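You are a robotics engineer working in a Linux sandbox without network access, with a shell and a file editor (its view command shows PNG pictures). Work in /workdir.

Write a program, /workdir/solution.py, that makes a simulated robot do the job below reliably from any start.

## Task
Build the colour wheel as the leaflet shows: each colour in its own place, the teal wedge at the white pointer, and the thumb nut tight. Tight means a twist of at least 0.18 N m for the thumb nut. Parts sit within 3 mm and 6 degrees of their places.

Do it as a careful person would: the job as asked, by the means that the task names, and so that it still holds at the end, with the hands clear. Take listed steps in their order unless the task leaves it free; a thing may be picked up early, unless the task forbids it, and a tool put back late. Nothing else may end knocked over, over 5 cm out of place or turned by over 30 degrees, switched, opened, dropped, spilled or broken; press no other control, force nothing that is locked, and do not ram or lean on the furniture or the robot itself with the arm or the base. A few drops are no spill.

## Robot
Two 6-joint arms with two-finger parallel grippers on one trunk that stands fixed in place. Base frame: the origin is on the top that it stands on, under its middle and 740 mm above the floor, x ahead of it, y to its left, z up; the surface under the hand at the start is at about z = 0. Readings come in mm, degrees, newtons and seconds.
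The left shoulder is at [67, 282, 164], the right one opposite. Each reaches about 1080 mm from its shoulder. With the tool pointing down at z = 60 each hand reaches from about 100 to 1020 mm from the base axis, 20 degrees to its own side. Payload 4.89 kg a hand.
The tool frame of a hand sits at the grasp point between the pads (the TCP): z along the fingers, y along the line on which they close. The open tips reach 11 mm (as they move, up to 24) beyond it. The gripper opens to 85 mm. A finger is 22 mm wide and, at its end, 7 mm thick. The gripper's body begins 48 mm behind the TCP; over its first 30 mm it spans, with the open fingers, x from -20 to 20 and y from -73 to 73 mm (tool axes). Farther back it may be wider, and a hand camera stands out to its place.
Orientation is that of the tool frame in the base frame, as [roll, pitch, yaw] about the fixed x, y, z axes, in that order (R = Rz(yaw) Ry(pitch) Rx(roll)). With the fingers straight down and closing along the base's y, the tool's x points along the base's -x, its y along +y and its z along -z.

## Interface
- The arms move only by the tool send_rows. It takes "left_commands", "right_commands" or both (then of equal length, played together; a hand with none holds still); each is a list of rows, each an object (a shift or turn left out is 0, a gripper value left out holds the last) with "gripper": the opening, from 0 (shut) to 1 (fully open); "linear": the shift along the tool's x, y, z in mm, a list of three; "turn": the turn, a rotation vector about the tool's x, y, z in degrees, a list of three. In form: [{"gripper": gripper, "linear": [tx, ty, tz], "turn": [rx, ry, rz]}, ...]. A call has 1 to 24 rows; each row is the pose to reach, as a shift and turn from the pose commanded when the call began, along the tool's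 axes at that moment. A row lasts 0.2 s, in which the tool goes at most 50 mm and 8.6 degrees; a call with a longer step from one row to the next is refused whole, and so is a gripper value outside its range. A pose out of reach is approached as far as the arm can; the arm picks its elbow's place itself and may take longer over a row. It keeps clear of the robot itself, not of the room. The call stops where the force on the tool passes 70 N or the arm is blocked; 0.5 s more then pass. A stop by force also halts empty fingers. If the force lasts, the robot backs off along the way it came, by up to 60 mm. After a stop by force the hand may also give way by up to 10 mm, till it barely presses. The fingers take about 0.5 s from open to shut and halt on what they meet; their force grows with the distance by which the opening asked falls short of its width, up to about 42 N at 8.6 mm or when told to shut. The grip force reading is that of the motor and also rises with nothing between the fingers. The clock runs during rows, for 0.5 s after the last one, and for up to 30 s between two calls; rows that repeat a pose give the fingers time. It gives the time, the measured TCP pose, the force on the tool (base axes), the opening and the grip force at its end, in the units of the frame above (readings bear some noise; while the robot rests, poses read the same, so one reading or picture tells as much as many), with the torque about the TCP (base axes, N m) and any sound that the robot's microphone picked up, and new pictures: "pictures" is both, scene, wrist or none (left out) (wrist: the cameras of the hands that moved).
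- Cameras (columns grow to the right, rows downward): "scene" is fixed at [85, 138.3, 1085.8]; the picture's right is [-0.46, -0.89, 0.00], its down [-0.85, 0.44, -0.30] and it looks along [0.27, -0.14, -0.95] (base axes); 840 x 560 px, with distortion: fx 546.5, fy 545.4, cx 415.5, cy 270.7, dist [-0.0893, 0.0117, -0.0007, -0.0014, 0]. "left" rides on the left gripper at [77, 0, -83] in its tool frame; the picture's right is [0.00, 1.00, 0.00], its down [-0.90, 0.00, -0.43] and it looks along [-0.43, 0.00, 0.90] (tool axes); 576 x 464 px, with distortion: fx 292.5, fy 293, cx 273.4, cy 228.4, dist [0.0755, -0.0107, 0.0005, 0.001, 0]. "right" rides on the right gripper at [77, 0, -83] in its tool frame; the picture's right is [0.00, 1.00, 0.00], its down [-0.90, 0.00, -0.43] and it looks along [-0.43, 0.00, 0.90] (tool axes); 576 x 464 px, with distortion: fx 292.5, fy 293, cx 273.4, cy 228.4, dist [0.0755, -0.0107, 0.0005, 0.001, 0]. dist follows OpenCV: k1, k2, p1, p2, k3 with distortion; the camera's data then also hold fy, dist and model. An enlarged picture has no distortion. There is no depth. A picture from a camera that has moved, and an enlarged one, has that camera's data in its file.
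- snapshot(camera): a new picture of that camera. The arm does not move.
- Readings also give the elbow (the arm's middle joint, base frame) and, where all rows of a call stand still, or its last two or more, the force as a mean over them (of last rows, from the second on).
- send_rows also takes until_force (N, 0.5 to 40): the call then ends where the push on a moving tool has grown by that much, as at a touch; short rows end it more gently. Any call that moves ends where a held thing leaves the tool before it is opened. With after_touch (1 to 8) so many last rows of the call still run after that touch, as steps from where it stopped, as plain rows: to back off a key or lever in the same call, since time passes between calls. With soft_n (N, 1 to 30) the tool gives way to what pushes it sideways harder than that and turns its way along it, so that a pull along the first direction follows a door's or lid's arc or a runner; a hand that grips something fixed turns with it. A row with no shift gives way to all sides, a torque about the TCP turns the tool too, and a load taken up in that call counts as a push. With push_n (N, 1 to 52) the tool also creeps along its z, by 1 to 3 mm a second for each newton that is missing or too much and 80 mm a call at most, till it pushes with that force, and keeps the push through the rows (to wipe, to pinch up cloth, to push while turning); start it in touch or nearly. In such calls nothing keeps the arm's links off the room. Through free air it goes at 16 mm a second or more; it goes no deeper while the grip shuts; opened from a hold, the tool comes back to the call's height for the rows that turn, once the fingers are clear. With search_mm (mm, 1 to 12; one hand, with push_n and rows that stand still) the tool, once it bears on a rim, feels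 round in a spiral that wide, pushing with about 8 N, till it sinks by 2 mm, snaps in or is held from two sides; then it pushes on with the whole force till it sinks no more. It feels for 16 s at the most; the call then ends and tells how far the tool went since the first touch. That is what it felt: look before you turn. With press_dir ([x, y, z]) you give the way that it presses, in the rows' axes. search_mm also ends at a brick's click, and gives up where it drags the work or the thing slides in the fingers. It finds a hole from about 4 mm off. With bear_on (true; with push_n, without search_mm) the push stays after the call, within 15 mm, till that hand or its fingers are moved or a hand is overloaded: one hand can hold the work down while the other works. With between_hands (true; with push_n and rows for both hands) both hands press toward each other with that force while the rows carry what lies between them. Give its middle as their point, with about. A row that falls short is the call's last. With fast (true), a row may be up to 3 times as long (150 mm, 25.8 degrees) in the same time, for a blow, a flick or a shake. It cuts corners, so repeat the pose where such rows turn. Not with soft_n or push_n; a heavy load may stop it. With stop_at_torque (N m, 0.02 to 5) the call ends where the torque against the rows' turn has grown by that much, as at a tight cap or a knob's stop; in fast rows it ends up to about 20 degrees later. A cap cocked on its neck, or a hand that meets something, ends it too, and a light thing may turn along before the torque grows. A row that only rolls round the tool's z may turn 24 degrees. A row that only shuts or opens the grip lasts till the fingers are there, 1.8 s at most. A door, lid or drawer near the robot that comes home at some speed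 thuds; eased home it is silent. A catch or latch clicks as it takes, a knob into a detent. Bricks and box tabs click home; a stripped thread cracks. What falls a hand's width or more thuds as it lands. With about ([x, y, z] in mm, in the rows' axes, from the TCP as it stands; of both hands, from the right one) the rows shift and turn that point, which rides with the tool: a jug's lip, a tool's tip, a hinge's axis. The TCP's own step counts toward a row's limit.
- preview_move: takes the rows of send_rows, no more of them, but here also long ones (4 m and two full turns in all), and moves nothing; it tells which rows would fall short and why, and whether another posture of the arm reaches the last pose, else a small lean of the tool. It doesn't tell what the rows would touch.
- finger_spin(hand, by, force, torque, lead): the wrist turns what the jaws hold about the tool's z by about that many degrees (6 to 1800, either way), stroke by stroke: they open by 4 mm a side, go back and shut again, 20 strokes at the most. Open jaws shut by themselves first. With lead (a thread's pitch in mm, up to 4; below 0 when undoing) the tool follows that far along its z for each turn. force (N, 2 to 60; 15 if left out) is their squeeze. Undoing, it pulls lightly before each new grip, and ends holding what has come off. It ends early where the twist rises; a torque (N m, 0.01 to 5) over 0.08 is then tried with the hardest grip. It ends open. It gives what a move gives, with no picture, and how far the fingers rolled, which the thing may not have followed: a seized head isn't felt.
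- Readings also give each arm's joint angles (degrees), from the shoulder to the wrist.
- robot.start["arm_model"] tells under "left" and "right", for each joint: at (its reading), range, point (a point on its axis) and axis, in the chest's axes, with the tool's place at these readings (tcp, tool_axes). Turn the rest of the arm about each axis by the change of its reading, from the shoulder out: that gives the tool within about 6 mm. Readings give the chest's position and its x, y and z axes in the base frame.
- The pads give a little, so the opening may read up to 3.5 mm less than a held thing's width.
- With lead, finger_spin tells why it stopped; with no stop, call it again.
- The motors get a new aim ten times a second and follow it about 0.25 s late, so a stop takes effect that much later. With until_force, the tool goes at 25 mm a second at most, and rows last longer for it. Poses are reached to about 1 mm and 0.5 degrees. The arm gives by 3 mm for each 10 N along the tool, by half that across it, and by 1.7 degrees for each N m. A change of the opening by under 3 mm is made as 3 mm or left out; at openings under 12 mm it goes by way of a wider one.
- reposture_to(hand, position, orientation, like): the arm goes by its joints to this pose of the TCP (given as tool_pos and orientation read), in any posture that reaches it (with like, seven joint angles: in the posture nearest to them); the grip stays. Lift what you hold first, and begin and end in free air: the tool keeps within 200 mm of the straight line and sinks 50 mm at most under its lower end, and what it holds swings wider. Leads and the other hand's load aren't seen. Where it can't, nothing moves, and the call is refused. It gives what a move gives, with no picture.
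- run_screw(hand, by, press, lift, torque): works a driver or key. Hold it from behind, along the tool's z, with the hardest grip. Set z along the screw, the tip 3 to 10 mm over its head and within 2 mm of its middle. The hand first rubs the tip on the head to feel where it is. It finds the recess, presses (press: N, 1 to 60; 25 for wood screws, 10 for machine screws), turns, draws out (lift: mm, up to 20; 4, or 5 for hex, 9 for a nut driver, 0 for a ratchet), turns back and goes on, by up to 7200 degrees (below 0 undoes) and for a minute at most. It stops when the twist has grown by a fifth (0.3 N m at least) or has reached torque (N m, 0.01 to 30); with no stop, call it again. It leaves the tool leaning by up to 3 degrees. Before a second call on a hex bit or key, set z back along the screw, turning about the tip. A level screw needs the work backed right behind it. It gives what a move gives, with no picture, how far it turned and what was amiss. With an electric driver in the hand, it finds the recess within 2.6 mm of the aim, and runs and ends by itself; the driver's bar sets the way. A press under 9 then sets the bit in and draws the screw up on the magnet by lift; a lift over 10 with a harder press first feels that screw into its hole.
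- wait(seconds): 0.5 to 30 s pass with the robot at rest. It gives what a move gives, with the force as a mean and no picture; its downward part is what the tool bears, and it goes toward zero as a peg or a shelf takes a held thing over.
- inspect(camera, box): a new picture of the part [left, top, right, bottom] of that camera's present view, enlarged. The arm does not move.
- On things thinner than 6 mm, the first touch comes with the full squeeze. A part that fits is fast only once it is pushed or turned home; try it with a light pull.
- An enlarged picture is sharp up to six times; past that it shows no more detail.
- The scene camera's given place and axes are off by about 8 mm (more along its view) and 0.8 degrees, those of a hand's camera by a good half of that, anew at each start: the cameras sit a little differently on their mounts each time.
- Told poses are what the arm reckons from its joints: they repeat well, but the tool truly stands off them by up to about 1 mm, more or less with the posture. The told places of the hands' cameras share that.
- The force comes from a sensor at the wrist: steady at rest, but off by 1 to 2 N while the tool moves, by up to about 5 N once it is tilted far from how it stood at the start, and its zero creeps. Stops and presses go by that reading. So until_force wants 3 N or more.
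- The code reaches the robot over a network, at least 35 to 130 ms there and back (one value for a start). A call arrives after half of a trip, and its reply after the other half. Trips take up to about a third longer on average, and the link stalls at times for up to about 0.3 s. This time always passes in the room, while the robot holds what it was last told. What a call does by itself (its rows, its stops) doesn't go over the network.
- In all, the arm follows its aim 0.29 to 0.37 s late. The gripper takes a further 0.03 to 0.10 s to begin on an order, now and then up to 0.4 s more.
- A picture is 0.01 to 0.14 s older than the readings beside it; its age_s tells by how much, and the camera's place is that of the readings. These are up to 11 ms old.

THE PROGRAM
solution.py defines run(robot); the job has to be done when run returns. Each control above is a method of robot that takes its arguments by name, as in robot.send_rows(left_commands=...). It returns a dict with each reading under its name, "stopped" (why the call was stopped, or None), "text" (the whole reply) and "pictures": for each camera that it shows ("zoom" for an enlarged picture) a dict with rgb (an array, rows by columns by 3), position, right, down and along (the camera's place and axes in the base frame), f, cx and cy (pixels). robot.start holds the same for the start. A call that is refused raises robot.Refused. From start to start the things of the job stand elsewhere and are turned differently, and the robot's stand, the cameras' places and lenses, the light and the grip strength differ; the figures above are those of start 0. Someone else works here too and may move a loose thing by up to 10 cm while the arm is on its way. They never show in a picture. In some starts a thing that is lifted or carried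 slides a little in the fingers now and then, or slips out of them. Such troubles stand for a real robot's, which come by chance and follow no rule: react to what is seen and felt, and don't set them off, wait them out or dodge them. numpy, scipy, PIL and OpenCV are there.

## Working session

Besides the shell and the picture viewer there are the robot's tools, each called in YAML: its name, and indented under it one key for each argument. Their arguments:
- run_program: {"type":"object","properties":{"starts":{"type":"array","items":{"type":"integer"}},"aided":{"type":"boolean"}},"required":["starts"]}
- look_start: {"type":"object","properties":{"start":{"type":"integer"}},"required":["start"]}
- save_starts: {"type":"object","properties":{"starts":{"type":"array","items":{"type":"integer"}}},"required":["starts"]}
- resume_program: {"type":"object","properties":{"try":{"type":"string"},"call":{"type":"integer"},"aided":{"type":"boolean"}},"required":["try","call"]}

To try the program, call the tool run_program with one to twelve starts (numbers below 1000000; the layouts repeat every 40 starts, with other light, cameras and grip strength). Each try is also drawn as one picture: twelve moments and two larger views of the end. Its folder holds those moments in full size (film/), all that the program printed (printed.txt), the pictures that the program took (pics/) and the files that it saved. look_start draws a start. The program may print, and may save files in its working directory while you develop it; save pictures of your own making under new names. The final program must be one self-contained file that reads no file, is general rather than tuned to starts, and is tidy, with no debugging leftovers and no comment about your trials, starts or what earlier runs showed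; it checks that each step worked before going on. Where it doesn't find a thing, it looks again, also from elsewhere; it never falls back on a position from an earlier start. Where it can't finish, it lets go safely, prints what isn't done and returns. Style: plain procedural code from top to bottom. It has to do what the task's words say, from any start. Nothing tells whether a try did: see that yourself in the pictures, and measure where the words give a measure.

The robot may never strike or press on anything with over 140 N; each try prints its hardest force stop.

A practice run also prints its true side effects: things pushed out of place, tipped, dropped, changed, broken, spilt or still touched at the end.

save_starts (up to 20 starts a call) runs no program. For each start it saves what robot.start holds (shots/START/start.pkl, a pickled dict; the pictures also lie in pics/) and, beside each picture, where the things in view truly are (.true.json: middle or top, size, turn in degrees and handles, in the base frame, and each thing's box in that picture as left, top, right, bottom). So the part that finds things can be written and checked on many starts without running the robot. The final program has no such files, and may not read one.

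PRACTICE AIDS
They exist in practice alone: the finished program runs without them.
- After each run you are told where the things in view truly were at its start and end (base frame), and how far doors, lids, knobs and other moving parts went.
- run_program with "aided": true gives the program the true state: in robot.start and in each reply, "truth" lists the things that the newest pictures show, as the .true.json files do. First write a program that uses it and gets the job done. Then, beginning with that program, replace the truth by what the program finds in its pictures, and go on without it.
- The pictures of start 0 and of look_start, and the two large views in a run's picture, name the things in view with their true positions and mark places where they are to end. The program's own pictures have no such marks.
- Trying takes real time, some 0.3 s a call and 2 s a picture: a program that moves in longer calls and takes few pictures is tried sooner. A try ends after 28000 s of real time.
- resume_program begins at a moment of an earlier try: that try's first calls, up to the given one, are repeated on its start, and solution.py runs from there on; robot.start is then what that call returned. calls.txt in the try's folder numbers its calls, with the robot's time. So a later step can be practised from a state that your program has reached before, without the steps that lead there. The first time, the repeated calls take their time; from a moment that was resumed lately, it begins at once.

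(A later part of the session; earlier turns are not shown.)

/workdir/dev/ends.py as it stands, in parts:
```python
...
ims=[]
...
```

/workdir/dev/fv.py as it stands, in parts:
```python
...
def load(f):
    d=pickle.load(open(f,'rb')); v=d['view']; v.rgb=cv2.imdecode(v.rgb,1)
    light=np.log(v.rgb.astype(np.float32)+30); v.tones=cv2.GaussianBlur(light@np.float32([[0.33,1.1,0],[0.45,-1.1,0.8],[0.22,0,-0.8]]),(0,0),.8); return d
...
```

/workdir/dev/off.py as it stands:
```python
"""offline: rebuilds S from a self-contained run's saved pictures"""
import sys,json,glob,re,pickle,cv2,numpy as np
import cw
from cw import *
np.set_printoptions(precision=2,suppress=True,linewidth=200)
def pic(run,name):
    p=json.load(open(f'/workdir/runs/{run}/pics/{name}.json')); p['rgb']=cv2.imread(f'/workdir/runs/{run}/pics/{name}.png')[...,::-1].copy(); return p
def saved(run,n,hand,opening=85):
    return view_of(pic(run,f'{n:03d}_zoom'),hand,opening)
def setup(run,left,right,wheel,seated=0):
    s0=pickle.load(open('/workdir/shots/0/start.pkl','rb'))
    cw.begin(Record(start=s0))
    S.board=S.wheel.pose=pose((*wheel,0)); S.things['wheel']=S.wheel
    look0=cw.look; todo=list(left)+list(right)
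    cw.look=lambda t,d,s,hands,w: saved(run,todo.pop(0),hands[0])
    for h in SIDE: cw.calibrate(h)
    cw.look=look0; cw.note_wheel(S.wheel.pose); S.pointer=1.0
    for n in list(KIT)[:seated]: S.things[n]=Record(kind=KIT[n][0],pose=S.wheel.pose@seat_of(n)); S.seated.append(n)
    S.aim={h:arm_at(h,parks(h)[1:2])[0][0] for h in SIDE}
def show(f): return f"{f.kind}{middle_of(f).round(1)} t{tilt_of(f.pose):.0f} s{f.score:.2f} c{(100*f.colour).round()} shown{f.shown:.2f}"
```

run_program:
  starts: [478,487,460,459,471,480,463,479,448,449,450,451]

```text
start 478: the program ran to its end; ended at 1355 s after 866 calls; force stops 0; side effects: none; picture: runs/049_start478/film.png
truly, at the start (base frame, mm): teal wedge middle [166.0, -261.0, 20.0], turned -59.0 degrees; navy wedge middle [258.0, 229.0, 28.0], turned -65.0 degrees; plum wedge middle [358.0, -244.0, 28.0], turned -110.0 degrees; pink wedge middle [362.0, 230.0, 28.0], turned 90.0 degrees; red wedge middle [225.0, -156.0, 28.0], turned 128.0 degrees; coral wedge middle [478.0, 248.0, 28.0], turned -83.0 degrees; mustard wedge middle [382.0, -146.0, 28.0], turned 176.0 degrees; cream wedge middle [273.0, 325.0, 28.0], turned 6.0 degrees; brown wedge middle [462.0, -150.0, 28.0], turned 90.0 degrees; sage wedge middle [358.0, 325.0, 28.0], turned -80.0 degrees; white sample disc middle [250.0, 462.0, 23.0], turned -160.0 degrees; grey sample disc middle [181.0, 412.0, 18.0], turned 86.0 degrees; black sample disc middle [445.0, 420.0, 23.0], turned -90.0 degrees; gold sample disc middle [312.0, 403.0, 23.0], turned 96.0 degrees; hub plate middle [465.0, -260.0, 21.0], turned -90.0 degrees; steel washer middle [330.0, -345.0, 22.0], turned -90.0 degrees
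truly, at the end (base frame, mm): teal wedge middle [418.0, 41.0, 51.0], turned -90.0 degrees; navy wedge middle [406.0, 4.0, 51.0], turned -126.0 degrees; plum wedge middle [373.0, -19.0, 51.0], turned -162.0 degrees; pink wedge middle [334.0, -19.0, 51.0], turned 162.0 degrees; red wedge middle [303.0, 4.0, 51.0], turned 126.0 degrees; coral wedge middle [290.0, 42.0, 51.0], turned 90.0 degrees; mustard wedge middle [303.0, 79.0, 51.0], turned 54.0 degrees; cream wedge middle [335.0, 101.0, 51.0], turned 18.0 degrees; brown wedge middle [373.0, 102.0, 51.0], turned -18.0 degrees; sage wedge middle [406.0, 79.0, 51.0], turned -54.0 degrees; white sample disc middle [451.0, 138.0, 47.0], turned 135.0 degrees; grey sample disc middle [451.0, -55.0, 47.0], turned -147.0 degrees; black sample disc middle [258.0, -55.0, 47.0], turned -164.0 degrees; gold sample disc middle [258.0, 137.0, 47.0], turned 42.0 degrees; hub plate middle [354.0, 41.0, 59.0], turned -62.0 degrees; steel washer middle [354.0, 41.0, 70.0], turned -39.0 degrees
The wheel is built and the thumb nut is tight.

start 487: the program ran to its end; ended at 1292 s after 911 calls; force stops 0; side effects: none; picture: runs/049_start487/film.png
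truly, at the start (base frame, mm): teal wedge middle [232.0, -287.0, 28.0], turned -179.0 degrees; navy wedge middle [170.0, 229.0, 20.0], turned -47.0 degrees; plum wedge middle [358.0, -244.0, 28.0], turned -110.0 degrees; pink wedge middle [362.0, 230.0, 28.0], turned 90.0 degrees; red wedge middle [258.0, -150.0, 28.0], turned -80.0 degrees; coral wedge middle [458.0, 230.0, 28.0], turned -90.0 degrees; mustard wedge middle [358.0, -151.0, 28.0], turned -65.0 degrees; cream wedge middle [187.0, 337.0, 21.0], turned -21.0 degrees; brown wedge middle [478.0, -147.0, 28.0], turned 12.0 degrees; sage wedge middle [358.0, 325.0, 28.0], turned -80.0 degrees; white sample disc middle [316.0, 483.0, 17.0], turned 117.0 degrees; grey sample disc middle [180.0, 429.0, 18.0], turned 94.0 degrees; black sample disc middle [445.0, 420.0, 23.0], turned -90.0 degrees; gold sample disc middle [460.0, 325.0, 23.0], turned -90.0 degrees; hub plate middle [465.0, -260.0, 21.0], turned -90.0 degrees; steel washer middle [330.0, -345.0, 22.0], turned -90.0 degrees
truly, at the end (base frame, mm): teal wedge middle [417.0, 38.0, 51.0], turned -90.0 degrees; navy wedge middle [405.0, 1.0, 51.0], turned -126.0 degrees; plum wedge middle [373.0, -22.0, 51.0], turned -162.0 degrees; pink wedge middle [334.0, -22.0, 51.0], turned 162.0 degrees; red wedge middle [302.0, 1.0, 51.0], turned 126.0 degrees; coral wedge middle [291.0, 38.0, 51.0], turned 90.0 degrees; mustard wedge middle [302.0, 75.0, 51.0], turned 54.0 degrees; cream wedge middle [334.0, 99.0, 51.0], turned 17.0 degrees; brown wedge middle [373.0, 99.0, 51.0], turned -18.0 degrees; sage wedge middle [405.0, 75.0, 51.0], turned -54.0 degrees; white sample disc middle [449.0, 134.0, 47.0], turned 35.0 degrees; grey sample disc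 middle [450.0, -57.0, 47.0], turned 133.0 degrees; black sample disc middle [258.0, -58.0, 47.0], turned -164.0 degrees; gold sample disc middle [257.0, 134.0, 47.0], turned -132.0 degrees; hub plate middle [354.0, 39.0, 59.0], turned -47.0 degrees; thumb nut middle [353.0, 38.0, 85.0], turned 169.0 degrees
The wheel is built and the thumb nut is tight.

start 460: the program ran to its end; ended at 1439 s after 962 calls; force stops 0; side effects: none; picture: runs/049_start460/film.png
truly, at the start (base frame, mm): teal wedge middle [178.0, -256.0, 22.0], turned 138.0 degrees; navy wedge middle [172.0, 156.0, 22.0], turned -90.0 degrees; plum wedge middle [358.0, -244.0, 28.0], turned -110.0 degrees; pink wedge middle [362.0, 230.0, 28.0], turned 90.0 degrees; red wedge middle [258.0, -150.0, 28.0], turned -80.0 degrees; coral wedge middle [458.0, 230.0, 28.0], turned -90.0 degrees; mustard wedge middle [358.0, -151.0, 28.0], turned -65.0 degrees; cream wedge middle [258.0, 326.0, 28.0], turned -110.0 degrees; brown wedge middle [462.0, -150.0, 28.0], turned 90.0 degrees; sage wedge middle [358.0, 325.0, 28.0], turned -80.0 degrees; white sample disc middle [182.0, 407.0, 18.0], turned 89.0 degrees; grey sample disc middle [277.0, 402.0, 23.0], turned 176.0 degrees; black sample disc middle [445.0, 420.0, 23.0], turned -90.0 degrees; gold sample disc middle [460.0, 325.0, 23.0], turned -90.0 degrees; hub plate middle [465.0, -260.0, 21.0], turned -90.0 degrees; steel washer middle [330.0, -345.0, 22.0], turned -90.0 degrees
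truly, at the end (base frame, mm): teal wedge middle [417.0, 37.0, 51.0], turned -90.0 degrees; navy wedge middle [404.0, 0.0, 51.0], turned -126.0 degrees; plum wedge middle [373.0, -23.0, 51.0], turned -162.0 degrees; pink wedge middle [333.0, -23.0, 51.0], turned 162.0 degrees; red wedge middle [301.0, 0.0, 51.0], turned 126.0 degrees; coral wedge middle [289.0, 38.0, 51.0], turned 90.0 degrees; mustard wedge middle [302.0, 74.0, 51.0], turned 54.0 degrees; cream wedge middle [334.0, 98.0, 51.0], turned 18.0 degrees; brown wedge middle [373.0, 98.0, 51.0], turned -18.0 degrees; sage wedge middle [405.0, 75.0, 51.0], turned -54.0 degrees; white sample disc middle [449.0, 133.0, 47.0], turned 71.0 degrees; grey sample disc middle [449.0, -58.0, 47.0], turned 107.0 degrees; black sample disc middle [258.0, -59.0, 47.0], turned -164.0 degrees; gold sample disc middle [257.0, 134.0, 47.0], turned -132.0 degrees; hub plate middle [354.0, 38.0, 59.0], turned -54.0 degrees; thumb nut middle [353.0, 38.0, 85.0], turned -83.0 degrees
The wheel is built and the thumb nut is tight.

start 459: the program ran to its end; ended at 1291 s after 891 calls; force stops 0; side effects: none; picture: runs/049_start459/film.png
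truly, at the start (base frame, mm): teal wedge middle [178.0, -250.0, 22.0], turned -99.0 degrees; navy wedge middle [169.0, 236.0, 16.0], turned -101.0 degrees; plum wedge middle [358.0, -244.0, 28.0], turned -110.0 degrees; pink wedge middle [362.0, 230.0, 28.0], turned 90.0 degrees; red wedge middle [186.0, -157.0, 21.0], turned -156.0 degrees; coral wedge middle [458.0, 230.0, 28.0], turned -90.0 degrees; mustard wedge middle [347.0, -148.0, 28.0], turned 105.0 degrees; cream wedge middle [195.0, 343.0, 25.0], turned -125.0 degrees; brown wedge middle [462.0, -150.0, 28.0], turned 90.0 degrees; sage wedge middle [358.0, 325.0, 28.0], turned -80.0 degrees; white sample disc middle [195.0, 463.0, 18.0], turned 100.0 degrees; grey sample disc middle [299.0, 404.0, 23.0], turned -162.0 degrees; black sample disc middle [445.0, 420.0, 23.0], turned -90.0 degrees; gold sample disc middle [312.0, 482.0, 18.0], turned -145.0 degrees; hub plate middle [465.0, -260.0, 21.0], turned -90.0 degrees; steel washer middle [330.0, -345.0, 22.0], turned -90.0 degrees
truly, at the end (base frame, mm): teal wedge middle [417.0, 41.0, 51.0], turned -90.0 degrees; navy wedge middle [404.0, 4.0, 51.0], turned -126.0 degrees; plum wedge middle [373.0, -19.0, 51.0], turned -162.0 degrees; pink wedge middle [333.0, -19.0, 51.0], turned 162.0 degrees; red wedge middle [301.0, 4.0, 51.0], turned 126.0 degrees; coral wedge middle [290.0, 42.0, 51.0], turned 90.0 degrees; mustard wedge middle [301.0, 79.0, 51.0], turned 54.0 degrees; cream wedge middle [334.0, 102.0, 51.0], turned 18.0 degrees; brown wedge middle [373.0, 102.0, 51.0], turned -18.0 degrees; sage wedge middle [405.0, 78.0, 51.0], turned -54.0 degrees; white sample disc middle [449.0, 137.0, 47.0], turned 50.0 degrees; grey sample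 disc middle [449.0, -55.0, 47.0], turned 131.0 degrees; black sample disc middle [258.0, -55.0, 47.0], turned -161.0 degrees; gold sample disc middle [257.0, 138.0, 47.0], turned 125.0 degrees; hub plate middle [353.0, 41.0, 59.0], turned -49.0 degrees; steel washer middle [353.0, 41.0, 70.0], turned -37.0 degrees
The wheel is built and the thumb nut is tight.

start 471: the program ran to its end; ended at 1543 s after 992 calls; force stops 0; side effects: none; picture: runs/049_start471/film.png
truly, at the start (base frame, mm): teal wedge middle [216.0, -279.0, 28.0], turned -101.0 degrees; navy wedge middle [199.0, 226.0, 26.0], turned 139.0 degrees; plum wedge middle [358.0, -244.0, 28.0], turned -110.0 degrees; pink wedge middle [362.0, 230.0, 28.0], turned 90.0 degrees; red wedge middle [192.0, -160.0, 25.0], turned 66.0 degrees; coral wedge middle [458.0, 230.0, 28.0], turned -90.0 degrees; mustard wedge middle [358.0, -151.0, 28.0], turned -65.0 degrees; cream wedge middle [224.0, 327.0, 28.0], turned 124.0 degrees; brown wedge middle [462.0, -150.0, 28.0], turned 90.0 degrees; sage wedge middle [358.0, 325.0, 28.0], turned -80.0 degrees; white sample disc middle [325.0, 418.0, 23.0], turned 92.0 degrees; grey sample disc middle [279.0, 484.0, 17.0], turned 77.0 degrees; black sample disc middle [445.0, 420.0, 23.0], turned -90.0 degrees; gold sample disc middle [191.0, 450.0, 17.0], turned 41.0 degrees; hub plate middle [465.0, -260.0, 21.0], turned -90.0 degrees; steel washer middle [330.0, -345.0, 22.0], turned -90.0 degrees
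truly, at the end (base frame, mm): teal wedge middle [417.0, 41.0, 51.0], turned -90.0 degrees; navy wedge middle [404.0, 4.0, 51.0], turned -126.0 degrees; plum wedge middle [372.0, -20.0, 51.0], turned -162.0 degrees; pink wedge middle [333.0, -19.0, 51.0], turned 162.0 degrees; red wedge middle [301.0, 3.0, 51.0], turned 126.0 degrees; coral wedge middle [290.0, 42.0, 51.0], turned 90.0 degrees; mustard wedge middle [302.0, 79.0, 51.0], turned 54.0 degrees; cream wedge middle [334.0, 101.0, 51.0], turned 18.0 degrees; brown wedge middle [373.0, 102.0, 51.0], turned -17.0 degrees; sage wedge middle [404.0, 78.0, 51.0], turned -54.0 degrees; white sample disc middle [450.0, 138.0, 47.0], turned 48.0 degrees; grey sample disc middle [449.0, -55.0, 47.0], turned -34.0 degrees; black sample disc middle [257.0, -55.0, 47.0], turned -166.0 degrees; gold sample disc middle [257.0, 137.0, 47.0], turned -56.0 degrees; hub plate middle [353.0, 42.0, 59.0], turned -57.0 degrees; thumb nut middle [353.0, 41.0, 85.0], turned -24.0 degrees
The wheel is built and the thumb nut is tight.

start 480: the program ran to its end; ended at 1466 s after 1007 calls; force stops 0; side effects: none; picture: runs/049_start480/film.png
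truly, at the start (base frame, mm): teal wedge middle [167.0, -248.0, 16.0], turned -100.0 degrees; navy wedge middle [226.0, 247.0, 28.0], turned 128.0 degrees; plum wedge middle [358.0, -244.0, 28.0], turned -110.0 degrees; pink wedge middle [362.0, 230.0, 28.0], turned 90.0 degrees; red wedge middle [185.0, -154.0, 21.0], turned -174.0 degrees; coral wedge middle [458.0, 230.0, 28.0], turned -90.0 degrees; mustard wedge middle [358.0, -151.0, 28.0], turned -65.0 degrees; cream wedge middle [212.0, 347.0, 28.0], turned 95.0 degrees; brown wedge middle [462.0, -150.0, 28.0], turned 90.0 degrees; sage wedge middle [358.0, 325.0, 28.0], turned -80.0 degrees; black sample disc middle [445.0, 420.0, 23.0], turned -90.0 degrees; gold sample disc middle [460.0, 325.0, 23.0], turned -90.0 degrees; hub plate middle [465.0, -260.0, 21.0], turned -90.0 degrees; steel washer middle [330.0, -345.0, 22.0], turned -90.0 degrees; thumb nut middle [248.0, -368.0, 26.0], turned 96.0 degrees; light switch rocker middle [735.0, 400.0, 453.0], turned to 7.0 degrees (shut -7.0, open 7.0)
truly, at the end (base frame, mm): teal wedge middle [416.0, 41.0, 51.0], turned -90.0 degrees; navy wedge middle [404.0, 3.0, 51.0], turned -126.0 degrees; plum wedge middle [373.0, -19.0, 51.0], turned -162.0 degrees; pink wedge middle [334.0, -20.0, 51.0], turned 162.0 degrees; red wedge middle [301.0, 4.0, 51.0], turned 126.0 degrees; coral wedge middle [290.0, 41.0, 51.0], turned 90.0 degrees; mustard wedge middle [301.0, 78.0, 51.0], turned 54.0 degrees; cream wedge middle [333.0, 101.0, 51.0], turned 18.0 degrees; brown wedge middle [372.0, 101.0, 51.0], turned -18.0 degrees; sage wedge middle [405.0, 78.0, 51.0], turned -53.0 degrees; white sample disc middle [449.0, 136.0, 47.0], turned 79.0 degrees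; grey sample disc middle [449.0, -55.0, 47.0], turned -101.0 degrees; black sample disc middle [258.0, -56.0, 47.0], turned -147.0 degrees; gold sample disc middle [257.0, 136.0, 47.0], turned -136.0 degrees; hub plate middle [353.0, 41.0, 59.0], turned -50.0 degrees; thumb nut middle [353.0, 41.0, 85.0], turned 52.0 degrees
truly, parts that move: light switch rocker turns from -7 (shut) to 7 (open) degrees: 7 at the start, 7 to 7 on the way, 7 at the end
The wheel is built and the thumb nut is tight.

start 463: the program ran to its end; ended at 1389 s after 879 calls; force stops 0; side effects: none; picture: runs/049_start463/film.png
truly, at the start (base frame, mm): teal wedge middle [168.0, -289.0, 19.0], turned -31.0 degrees; navy wedge middle [186.0, 177.0, 23.0], turned 103.0 degrees; plum wedge middle [358.0, -294.0, 28.0], turned -110.0 degrees; pink wedge middle [362.0, 180.0, 28.0], turned 90.0 degrees; red wedge middle [258.0, -200.0, 28.0], turned -80.0 degrees; coral wedge middle [458.0, 180.0, 28.0], turned -90.0 degrees; mustard wedge middle [358.0, -201.0, 28.0], turned -65.0 degrees; cream wedge middle [185.0, 291.0, 23.0], turned -93.0 degrees; brown wedge middle [462.0, -200.0, 28.0], turned 90.0 degrees; sage wedge middle [358.0, 275.0, 28.0], turned -80.0 degrees; white sample disc middle [355.0, 370.0, 23.0], turned -90.0 degrees; grey sample disc middle [238.0, 379.0, 23.0], turned 92.0 degrees; black sample disc middle [302.0, 434.0, 17.0], turned -145.0 degrees; gold sample disc middle [460.0, 275.0, 23.0], turned -90.0 degrees; hub plate middle [465.0, -310.0, 21.0], turned -90.0 degrees; steel washer middle [330.0, -395.0, 22.0], turned -90.0 degrees
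truly, at the end (base frame, mm): teal wedge middle [418.0, -12.0, 51.0], turned -90.0 degrees; navy wedge middle [406.0, -49.0, 51.0], turned -126.0 degrees; plum wedge middle [374.0, -72.0, 51.0], turned -162.0 degrees; pink wedge middle [334.0, -73.0, 51.0], turned 163.0 degrees; red wedge middle [303.0, -49.0, 51.0], turned 126.0 degrees; coral wedge middle [291.0, -12.0, 51.0], turned 90.0 degrees; mustard wedge middle [303.0, 25.0, 51.0], turned 54.0 degrees; cream wedge middle [335.0, 48.0, 51.0], turned 18.0 degrees; brown wedge middle [374.0, 48.0, 51.0], turned -18.0 degrees; sage wedge middle [406.0, 25.0, 51.0], turned -54.0 degrees; white sample disc middle [451.0, 84.0, 47.0], turned -137.0 degrees; grey sample disc middle [451.0, -108.0, 47.0], turned -166.0 degrees; black sample disc middle [258.0, -109.0, 47.0], turned 98.0 degrees; gold sample disc middle [258.0, 84.0, 47.0], turned -127.0 degrees; hub plate middle [355.0, -13.0, 59.0], turned -46.0 degrees; steel washer middle [354.0, -12.0, 70.0], turned -21.0 degrees
The wheel is built and the thumb nut is tight.

start 479: the program ran to its end; ended at 1291 s after 845 calls; force stops 0; side effects: none; picture: runs/049_start479/film.png
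truly, at the start (base frame, mm): teal wedge middle [155.0, -304.0, 16.0], turned -19.0 degrees; navy wedge middle [270.0, 266.0, 28.0], turned 3.0 degrees; plum wedge middle [358.0, -244.0, 28.0], turned -110.0 degrees; pink wedge middle [362.0, 230.0, 28.0], turned 90.0 degrees; red wedge middle [158.0, -194.0, 16.0], turned 176.0 degrees; coral wedge middle [458.0, 230.0, 28.0], turned -90.0 degrees; mustard wedge middle [358.0, -151.0, 28.0], turned -65.0 degrees; cream wedge middle [165.0, 336.0, 16.0], turned -67.0 degrees; brown wedge middle [462.0, -150.0, 28.0], turned 90.0 degrees; sage wedge middle [358.0, 325.0, 28.0], turned -80.0 degrees; white sample disc middle [245.0, 484.0, 17.0], turned 153.0 degrees; grey sample disc middle [214.0, 413.0, 23.0], turned -60.0 degrees; black sample disc middle [445.0, 420.0, 23.0], turned -90.0 degrees; gold sample disc middle [318.0, 445.0, 23.0], turned -15.0 degrees; hub plate middle [465.0, -260.0, 21.0], turned -90.0 degrees; steel washer middle [330.0, -345.0, 22.0], turned -90.0 degrees
truly, at the end (base frame, mm): teal wedge middle [418.0, 39.0, 51.0], turned -89.0 degrees; navy wedge middle [404.0, 3.0, 51.0], turned -126.0 degrees; plum wedge middle [373.0, -22.0, 51.0], turned -162.0 degrees; pink wedge middle [335.0, -22.0, 51.0], turned 162.0 degrees; red wedge middle [302.0, 2.0, 51.0], turned 126.0 degrees; coral wedge middle [290.0, 40.0, 51.0], turned 90.0 degrees; mustard wedge middle [302.0, 77.0, 51.0], turned 54.0 degrees; cream wedge middle [334.0, 100.0, 51.0], turned 18.0 degrees; brown wedge middle [373.0, 99.0, 51.0], turned -18.0 degrees; sage wedge middle [405.0, 77.0, 51.0], turned -54.0 degrees; white sample disc middle [449.0, 135.0, 47.0], turned 56.0 degrees; grey sample disc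 middle [450.0, -56.0, 47.0], turned 1.0 degrees; black sample disc middle [257.0, -57.0, 47.0], turned -164.0 degrees; gold sample disc middle [258.0, 135.0, 47.0], turned -90.0 degrees; hub plate middle [354.0, 40.0, 59.0], turned -52.0 degrees; thumb nut middle [354.0, 39.0, 85.0], turned -57.0 degrees
The wheel is built and the thumb nut is tight.

start 448: the program ran to its end; ended at 1348 s after 865 calls; force stops 0; side effects: none; picture: runs/049_start448/film.png
truly, at the start (base frame, mm): teal wedge middle [191.0, -245.0, 24.0], turned 61.0 degrees; navy wedge middle [157.0, 224.0, 16.0], turned -20.0 degrees; plum wedge middle [358.0, -244.0, 28.0], turned -110.0 degrees; pink wedge middle [362.0, 230.0, 28.0], turned 90.0 degrees; red wedge middle [258.0, -150.0, 28.0], turned -80.0 degrees; coral wedge middle [458.0, 230.0, 28.0], turned -90.0 degrees; mustard wedge middle [358.0, -151.0, 28.0], turned -65.0 degrees; brown wedge middle [459.0, -140.0, 28.0], turned 81.0 degrees; sage wedge middle [358.0, 325.0, 28.0], turned -80.0 degrees; black sample disc middle [445.0, 420.0, 23.0], turned -90.0 degrees; gold sample disc middle [460.0, 325.0, 23.0], turned -90.0 degrees; hub plate middle [465.0, -260.0, 21.0], turned -90.0 degrees; steel washer middle [330.0, -345.0, 22.0], turned -90.0 degrees; thumb nut middle [253.0, -363.0, 26.0], turned -123.0 degrees; colour leaflet middle [633.0, 38.0, 133.0], turned -90.0 degrees
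truly, at the end (base frame, mm): teal wedge middle [416.0, 40.0, 51.0], turned -90.0 degrees; navy wedge middle [403.0, 3.0, 51.0], turned -126.0 degrees; plum wedge middle [372.0, -20.0, 51.0], turned -162.0 degrees; pink wedge middle [333.0, -20.0, 51.0], turned 162.0 degrees; red wedge middle [301.0, 3.0, 51.0], turned 126.0 degrees; coral wedge middle [289.0, 41.0, 51.0], turned 90.0 degrees; mustard wedge middle [301.0, 78.0, 51.0], turned 54.0 degrees; cream wedge middle [332.0, 101.0, 51.0], turned 18.0 degrees; brown wedge middle [372.0, 100.0, 51.0], turned -18.0 degrees; sage wedge middle [404.0, 78.0, 51.0], turned -54.0 degrees; white sample disc middle [448.0, 136.0, 47.0], turned 69.0 degrees; grey sample disc middle [449.0, -56.0, 47.0], turned 57.0 degrees; black sample disc middle [257.0, -56.0, 47.0], turned -165.0 degrees; gold sample disc middle [256.0, 136.0, 47.0], turned -128.0 degrees; hub plate middle [352.0, 40.0, 59.0], turned -58.0 degrees; thumb nut middle [352.0, 40.0, 85.0], turned -163.0 degrees
The wheel is built and the thumb nut is tight.

start 449: the program ran to its end; ended at 1472 s after 1008 calls; force stops 0; side effects: none; picture: runs/049_start449/film.png
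truly, at the start (base frame, mm): teal wedge middle [161.0, -338.0, 16.0], turned -72.0 degrees; navy wedge middle [155.0, 127.0, 16.0], turned -166.0 degrees; plum wedge middle [358.0, -294.0, 28.0], turned -110.0 degrees; pink wedge middle [362.0, 180.0, 28.0], turned 90.0 degrees; red wedge middle [257.0, -212.0, 28.0], turned 163.0 degrees; coral wedge middle [458.0, 180.0, 28.0], turned -90.0 degrees; mustard wedge middle [358.0, -201.0, 28.0], turned -65.0 degrees; cream wedge middle [181.0, 319.0, 16.0], turned 13.0 degrees; brown wedge middle [462.0, -200.0, 28.0], turned 90.0 degrees; sage wedge middle [358.0, 275.0, 28.0], turned -80.0 degrees; white sample disc middle [195.0, 391.0, 19.0], turned 99.0 degrees; grey sample disc middle [270.0, 342.0, 23.0], turned -33.0 degrees; black sample disc middle [315.0, 431.0, 18.0], turned -8.0 degrees; gold sample disc middle [460.0, 275.0, 23.0], turned -90.0 degrees; hub plate middle [465.0, -310.0, 21.0], turned -90.0 degrees; steel washer middle [330.0, -395.0, 22.0], turned -90.0 degrees
truly, at the end (base frame, mm): teal wedge middle [417.0, -10.0, 51.0], turned -90.0 degrees; navy wedge middle [404.0, -47.0, 51.0], turned -126.0 degrees; plum wedge middle [372.0, -70.0, 51.0], turned -162.0 degrees; pink wedge middle [333.0, -69.0, 51.0], turned 162.0 degrees; red wedge middle [301.0, -46.0, 51.0], turned 126.0 degrees; coral wedge middle [289.0, -9.0, 51.0], turned 90.0 degrees; mustard wedge middle [302.0, 28.0, 51.0], turned 54.0 degrees; cream wedge middle [333.0, 51.0, 51.0], turned 18.0 degrees; brown wedge middle [372.0, 52.0, 51.0], turned -18.0 degrees; sage wedge middle [404.0, 28.0, 51.0], turned -54.0 degrees; white sample disc middle [449.0, 86.0, 47.0], turned 39.0 degrees; grey sample disc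 middle [448.0, -105.0, 47.0], turned -78.0 degrees; black sample disc middle [257.0, -104.0, 47.0], turned -39.0 degrees; gold sample disc middle [256.0, 87.0, 47.0], turned -136.0 degrees; hub plate middle [353.0, -9.0, 59.0], turned -55.0 degrees; steel washer middle [353.0, -8.0, 70.0], turned -28.0 degrees
The wheel is built and the thumb nut is tight.

start 450: the program ran to its end; ended at 1297 s after 888 calls; force stops 0; side effects: none; picture: runs/049_start450/film.png
truly, at the start (base frame, mm): teal wedge middle [167.0, -120.0, 20.0], turned -56.0 degrees; plum wedge middle [358.0, -44.0, 28.0], turned -110.0 degrees; red wedge middle [166.0, 33.0, 16.0], turned -109.0 degrees; coral wedge middle [458.0, 430.0, 28.0], turned -90.0 degrees; mustard wedge middle [358.0, 49.0, 28.0], turned -65.0 degrees; cream wedge middle [171.0, 557.0, 21.0], turned 95.0 degrees; brown wedge middle [462.0, 50.0, 28.0], turned 90.0 degrees; sage wedge middle [358.0, 525.0, 28.0], turned -80.0 degrees; white sample disc middle [355.0, 620.0, 23.0], turned -90.0 degrees; grey sample disc middle [219.0, 657.0, 23.0], turned -108.0 degrees; black sample disc middle [445.0, 620.0, 23.0], turned -90.0 degrees; gold sample disc middle [460.0, 525.0, 23.0], turned -90.0 degrees; hub plate middle [465.0, -60.0, 21.0], turned -90.0 degrees; steel washer middle [330.0, -145.0, 22.0], turned -90.0 degrees; thumb nut middle [246.0, -217.0, 14.0], turned -142.0 degrees; colour wheel base middle [355.0, 240.0, 48.0], turned -90.0 degrees
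truly, at the end (base frame, mm): teal wedge middle [416.0, 240.0, 51.0], turned -90.0 degrees; navy wedge middle [404.0, 203.0, 51.0], turned -126.0 degrees; plum wedge middle [372.0, 180.0, 51.0], turned -162.0 degrees; pink wedge middle [333.0, 180.0, 51.0], turned 162.0 degrees; red wedge middle [301.0, 203.0, 51.0], turned 126.0 degrees; coral wedge middle [288.0, 242.0, 51.0], turned 90.0 degrees; mustard wedge middle [301.0, 279.0, 51.0], turned 54.0 degrees; cream wedge middle [333.0, 301.0, 51.0], turned 18.0 degrees; brown wedge middle [373.0, 302.0, 51.0], turned -18.0 degrees; sage wedge middle [404.0, 279.0, 51.0], turned -54.0 degrees; white sample disc middle [449.0, 337.0, 47.0], turned -146.0 degrees; grey sample disc middle [448.0, 145.0, 47.0], turned 146.0 degrees; black sample disc middle [256.0, 146.0, 47.0], turned 171.0 degrees; gold sample disc middle [256.0, 337.0, 47.0], turned -113.0 degrees; hub plate middle [353.0, 241.0, 59.0], turned -56.0 degrees; steel washer middle [353.0, 241.0, 70.0], turned -51.0 degrees
The wheel is built and the thumb nut is tight.

start 451: the program ran to its end; ended at 1325 s after 891 calls; force stops 0; side effects: none; picture: runs/049_start451/film.png
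truly, at the start (base frame, mm): navy wedge middle [258.0, 229.0, 28.0], turned -65.0 degrees; plum wedge middle [358.0, -244.0, 28.0], turned -110.0 degrees; pink wedge middle [362.0, 230.0, 28.0], turned 90.0 degrees; red wedge middle [247.0, -144.0, 28.0], turned 169.0 degrees; coral wedge middle [458.0, 230.0, 28.0], turned -90.0 degrees; mustard wedge middle [358.0, -151.0, 28.0], turned -65.0 degrees; cream wedge middle [234.0, 339.0, 28.0], turned 144.0 degrees; brown wedge middle [462.0, -150.0, 28.0], turned 90.0 degrees; sage wedge middle [358.0, 325.0, 28.0], turned -80.0 degrees; white sample disc middle [355.0, 420.0, 23.0], turned -90.0 degrees; grey sample disc middle [233.0, 452.0, 23.0], turned 129.0 degrees; black sample disc middle [445.0, 420.0, 23.0], turned -90.0 degrees; gold sample disc middle [460.0, 325.0, 23.0], turned -90.0 degrees; hub plate middle [465.0, -260.0, 21.0], turned -90.0 degrees; steel washer middle [330.0, -345.0, 22.0], turned -90.0 degrees; light switch rocker middle [735.0, 400.0, 453.0], turned to 7.0 degrees (shut -7.0, open 7.0)
truly, at the end (base frame, mm): teal wedge middle [417.0, 38.0, 51.0], turned -90.0 degrees; navy wedge middle [405.0, 1.0, 51.0], turned -125.0 degrees; plum wedge middle [373.0, -23.0, 51.0], turned -162.0 degrees; pink wedge middle [335.0, -22.0, 51.0], turned 162.0 degrees; red wedge middle [303.0, 0.0, 51.0], turned 126.0 degrees; coral wedge middle [290.0, 39.0, 51.0], turned 90.0 degrees; mustard wedge middle [303.0, 76.0, 51.0], turned 54.0 degrees; cream wedge middle [335.0, 99.0, 51.0], turned 17.0 degrees; brown wedge middle [373.0, 99.0, 51.0], turned -18.0 degrees; sage wedge middle [405.0, 76.0, 51.0], turned -54.0 degrees; white sample disc middle [450.0, 135.0, 47.0], turned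 -140.0 degrees; grey sample disc middle [450.0, -57.0, 47.0], turned 47.0 degrees; gold sample disc middle [258.0, 134.0, 47.0], turned -131.0 degrees; hub plate middle [355.0, 39.0, 59.0], turned -57.0 degrees; steel washer middle [354.0, 38.0, 70.0], turned -39.0 degrees; thumb nut middle [354.0, 38.0, 85.0], turned 85.0 degrees
truly, parts that move: light switch rocker turns from -7 (shut) to 7 (open) degrees: 7 at the start, 7 to 7 on the way, 7 at the end
The wheel is built and the thumb nut is tight.
```

```bash
cd /workdir/dev; export OMP_NUM_THREADS=1 OPENBLAS_NUM_THREADS=1; cat discset.py seatsheet.py ends.py pat.py seq.py
```

```text
"""collects every picture that is centred on a disc (close looks, stand-offs, held, seated) with a fitted pose"""
from off import *
import time
s0=pickle.load(open('/workdir/shots/0/start.pkl','rb')); cw.begin(Record(start=s0))
out=[]
for r in sorted(sum((glob.glob(f'/workdir/runs/{a}_start*') for a in sys.argv[2:]),[])):
    run=r.split('/')[-1]
    fs=sorted(int(re.findall(r'(\d+)_zoom',f)[0]) for f in glob.glob(r+'/pics/*_zoom.png'))
    calls=[l.split() for l in open(r+'/calls.txt')]
    idx=[k for k,c in enumerate(calls) if c[3]=='inspect']
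    k0=int(run[-3:])
    from tr import truth
    t=truth(k0%40); wheel=np.array(t['hub plate']['centre'][:2])+(-110,300) if 0 else None
    for k,n in zip(idx,fs):
        if calls[k-2][3]!='inspect': continue
        p=json.load(open(f'{r}/pics/{n:03d}_zoom.json'))
        c=camera_of(p); ray=c[:3,:3]@np.array([(288-p['cx'])/p['f'],(232-p['cy'])/p['f'],1]); d=(47-c[2,3])/ray[2]
        span=576/p['f']*d
        if 70<span<83: out.append((run,n,c[:3,3]+d*ray,span))
print(len(out)); pickle.dump(out,open(sys.argv[1],'wb'))
import collections; print(collections.Counter(o[0] for o in out).values()); print(np.histogram([o[3] for o in out],13,(70,83)))
import pickle,cv2,numpy as np,sys
P=pickle.load(open(sys.argv[1],'rb')); ims=[]; 
for run in sorted({p[0] for p in P}):
    seen=[]
    for r,n,p,span in P:
        if r!=run or any(np.linalg.norm(p-q)<30 for q in seen): continue
        im=cv2.imread(f'/workdir/runs/{r}/pics/{n:03d}_zoom.png')
        ring=np.median(im[[20,20,440,440],[60,520,60,520]].astype(float).mean(1))
        if not(abs(p[0]-355)>70 and abs(p[0]-305)>70 or abs(p[0]-400)<12 or abs(p[0]-258)<12): continue
        seen.append(p); c=im[62:402,118:458].astype(np.float32)
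        m=np.median(c[120:220,120:220]); c=np.clip((c-m)*(2.6 if m<90 else 1.5)+150,0,255).astype(np.uint8)
        c=cv2.resize(c,(165,165),interpolation=cv2.INTER_AREA); cv2.putText(c,f'{r[-3:]}:{n}',(2,11),0,0.4,(0,255,255),1); ims.append(c)
print(len(ims))
while len(ims)%12: ims.append(ims[0]*0)
rows=[np.hstack(ims[i:i+12]) for i in range(0,len(ims),12)]
cv2.imwrite('a.png',np.vstack(rows[:6]))
if len(rows)>6: cv2.imwrite('b.png',np.vstack(rows[6:]))
import sys,glob,cv2,numpy as np,re
ims=[]
for r in sorted(glob.glob(f'/workdir/runs/{sys.argv[1]}_start*')):
    fs=sorted(glob.glob(r+'/pics/*_zoom.png'),key=lambda f:int(re.findall(r'(\d+)_zoom',f)[0]))
    calls=[l.split() for l in open(r+'/calls.txt')]
    last=max(k for k,c in enumerate(calls) if c[3]=='finger_spin'); after=sum(c[3]=='inspect' for c in calls[last:])
    for f in fs[-after+1],fs[-1]:
        im=cv2.resize(cv2.imread(f),(266,214),interpolation=cv2.INTER_AREA); cv2.putText(im,r[-3:],(4,18),0,0.6,(0,255,255),2); ims.append(im)
    print(r[-3:],'spins',sum(c[3]=='finger_spin' for c in calls),'pics',len(fs),'after',after,end=' | ')
while len(ims)%6: ims.append(ims[0]*0)
cv2.imwrite('/workdir/dev/a.png',np.vstack([np.hstack(ims[i:i+6]) for i in range(0,len(ims),6)]))
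import sys,glob,re
for r in sorted(sum((glob.glob(f'/workdir/runs/{a}_start*') for a in sys.argv[1:]),[])):
    fs=sorted(int(re.findall(r'(\d+)_zoom',f)[0]) for f in glob.glob(r+'/pics/*_zoom.png'))
    calls=[l.split() for l in open(r+'/calls.txt')]
    idx=[k for k,c in enumerate(calls) if c[3]=='inspect']
    # groups of pictures taken from one place
    g=[]
    for k,f in zip(idx,fs):
        if g and calls[k-2][3]=='inspect': g[-1].append(f)
        else: g.append([f])
    s=''.join('s' if len(x)==1 else 'P' for x in g)
    out=[];pos=0
    for m in re.finditer(r's+P*',s):
        t=m.group()
        if m.start()>0 and t not in('ssPPP',): out.append(f"{g[m.start()][0]}:{t.count('s')}s{t.count('P')}P")
        elif m.start()==0: out.append(f"first:{t.count('s')}s{t.count('P')}P")
    print(r[-12:],len(calls),calls[-1][1],' '.join(out))
import sys,glob,re,cv2,numpy as np
# usage: seq.py cols width run:first[:count] ...
cols,w=int(sys.argv[1]),int(sys.argv[2]); rows=[]
for a in sys.argv[3:]:
    run,first=a.split(':')[:2]; r=glob.glob(f'/workdir/runs/{run[:3]}_start{run[3:]}')[0]
    fs=sorted(int(re.findall(r'(\d+)_zoom',f)[0]) for f in glob.glob(r+'/pics/*_zoom.png')); k=fs.index(int(first)); ims=[]
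    for n in fs[k:k+cols]:
        im=cv2.resize(cv2.imread(f'{r}/pics/{n:03d}_zoom.png'),(w,w*464//576),interpolation=cv2.INTER_AREA)
        cv2.putText(im,f'{run[3:]}:{n}' if not ims else str(n),(2,12),0,0.42,(0,255,255),1); ims.append(im)
    rows.append(np.hstack(ims+[ims[0]*0]*(cols-len(ims))))
cv2.imwrite('/workdir/dev/a.png',np.vstack(rows))
```

```bash
cd /workdir/dev; export OMP_NUM_THREADS=1 OPENBLAS_NUM_THREADS=1; python3 pat.py 049; python3 discset.py d49.pkl 049
python3 - <<'E'
import pickle,cv2,numpy as np
P=pickle.load(open('d49.pkl','rb')); ims=[]
for run in sorted({p[0] for p in P}):
    last=[]
    for r,n,p,span in P:
        if r!=run or not (abs(p[0]-450)<12 or abs(p[0]-258)<12): continue
        last=[q for q in last if np.linalg.norm(p-q[1])>30]+[(n,p)]
    print(run,[(n,p[:2].round().tolist()) for n,p in last])
    for n,p in last[:4]:
        im=cv2.imread(f'/workdir/runs/{run}/pics/{n:03d}_zoom.png'); c=im[52:412,108:468].astype(np.float32)
        m=np.median(c[130:230,130:230]); c=np.clip(c*min(3,140/m),0,255).astype(np.uint8) if m<100 else c.astype(np.uint8)
        c=cv2.resize(c,(240,240),interpolation=cv2.INTER_AREA); cv2.putText(c,f'{run[-3:]}:{n}',(2,14),0,0.5,(0,255,255),1); ims.append(c)
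while len(ims)%8: ims.append(ims[0]*0)
cv2.imwrite('b.png',np.vstack([np.hstack(ims[i:i+8]) for i in range(0,len(ims),8)]))
E
python3 ends.py 049
```

```text
049_start448 865 1347.9 first:19s3P 309:4s3P 412:2s5P 550:4s3P 596:3s3P 636:3s3P 681:3s3P 724:1s2P 786:3s3P 829:3s3P 902:2s2P
049_start449 1008 1472.2 first:19s1P 121:4s3P 263:6s3P 590:4s3P 645:3s3P 694:11s3P 796:4s3P 842:1s2P 902:3s3P 945:4s3P 1031:2s4P
049_start450 888 1296.6 first:19s2P 543:4s3P 591:3s3P 635:8s3P 709:3s3P 748:5s3P 814:3s3P 861:3s3P 941:2s0P
049_start451 891 1325.2 first:19s3P 273:2s4P 530:4s3P 576:3s3P 619:3s3P 662:3s3P 705:3s3P 752:3s3P 793:13s3P 929:2s2P
049_start459 891 1291.0 first:19s3P 277:4s3P 531:6s3P 609:3s3P 658:3s3P 704:9s3P 771:1s2P 833:3s3P 876:3s3P 946:2s0P
049_start460 962 1439.3 first:19s3P 450:6s3P 564:10s3P 662:3s3P 706:3s3P 749:3s3P 789:1s2P 851:3s3P 891:7s3P 1001:2s2P
049_start463 879 1388.6 first:19s3P 135:6s3P 541:4s3P 587:3s3P 630:3s3P 673:4s3P 719:1s2P 782:3s3P 826:6s3P 915:2s2P
049_start471 992 1543.1 first:19s3P 136:6s3P 325:2s4P 426:2s5P 483:6s3P 604:4s3P 652:3s3P 700:3s3P 744:11s3P 831:1s2P 891:3s3P 934:4s3P 1018:2s4P
049_start478 866 1354.7 first:19s3P 524:4s3P 573:12s3P 673:3s3P 716:3s3P 758:3s3P 805:3s3P 848:3s3P 920:2s0P
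049_start479 845 1290.7 first:19s3P 528:4s3P 576:3s3P 619:3s3P 663:4s3P 709:3s3P 753:3s3P 793:6s3P 881:2s2P
049_start480 1007 1466.3 first:19s3P 395:2s6P 540:10s3P 616:23s3P 761:6s3P 828:4s3P 876:1s2P 938:3s3P 978:3s3P 1048:2s2P
049_start487 911 1291.7 first:19s3P 532:4s3P 576:8s3P 654:3s3P 700:4s3P 749:1s2P 811:3s3P 852:6s3P 947:2s2P
98
dict_values([9, 11, 5, 7, 7, 9, 9, 11, 5, 7, 9, 9])
(array([ 0,  3, 15, 11, 12, 14, 19,  7,  8,  6,  2,  1,  0]), array([70., 71., 72., 73., 74., 75., 76., 77., 78., 79., 80., 81., 82., 83.]))
049_start448 [(632, [453.0, -57.0]), (719, [256.0, 133.0]), (740, [454.0, 132.0]), (923, [257.0, -60.0])]
049_start449 [(689, [449.0, -108.0]), (858, [261.0, -108.0]), (1052, [452.0, 88.0]), (1068, [257.0, 84.0])]
049_start450 [(587, [450.0, 334.0]), (631, [451.0, 144.0]), (704, [259.0, 142.0]), (744, [261.0, 333.0])]
049_start451 [(572, [448.0, 140.0]), (615, [448.0, -53.0]), (658, [257.0, -52.0]), (952, [257.0, 134.0])]
049_start459 [(603, [452.0, 125.0]), (651, [453.0, -55.0]), (700, [258.0, -55.0]), (787, [258.0, 132.0])]
049_start460 [(702, [451.0, -54.0]), (745, [261.0, -55.0]), (805, [259.0, 136.0]), (1023, [451.0, 136.0])]
049_start463 [(669, [260.0, -105.0]), (715, [257.0, 84.0]), (738, [447.0, -107.0]), (938, [452.0, 82.0])]
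049_start471 [(827, [268.0, 138.0]), (847, [256.0, -61.0]), (1038, [448.0, 136.0]), (1055, [451.0, -57.0])]
049_start478 [(568, [449.0, 134.0]), (669, [448.0, -58.0]), (712, [257.0, -53.0]), (754, [258.0, 139.0])]
049_start479 [(572, [453.0, 140.0]), (615, [450.0, -53.0]), (659, [259.0, -52.0]), (904, [257.0, 131.0])]
049_start480 [(610, [452.0, 136.0]), (755, [448.0, -45.0]), (872, [260.0, 135.0]), (1069, [258.0, -55.0])]
049_start487 [(650, [451.0, -58.0]), (745, [260.0, 132.0]), (765, [259.0, -57.0]), (970, [448.0, 135.0])]
448 spins 3 pics 183 after 10 | 449 spins 3 pics 201 after 16 | 450 spins 3 pics 178 after 4 | 451 spins 3 pics 181 after 10 | 459 spins 3 pics 179 after 4 | 460 spins 3 pics 189 after 10 | 463 spins 3 pics 183 after 10 | 471 spins 3 pics 206 after 16 | 478 spins 3 pics 172 after 4 | 479 spins 3 pics 173 after 10 | 480 spins 3 pics 214 after 10 | 487 spins 3 pics 184 after 10 | 
```

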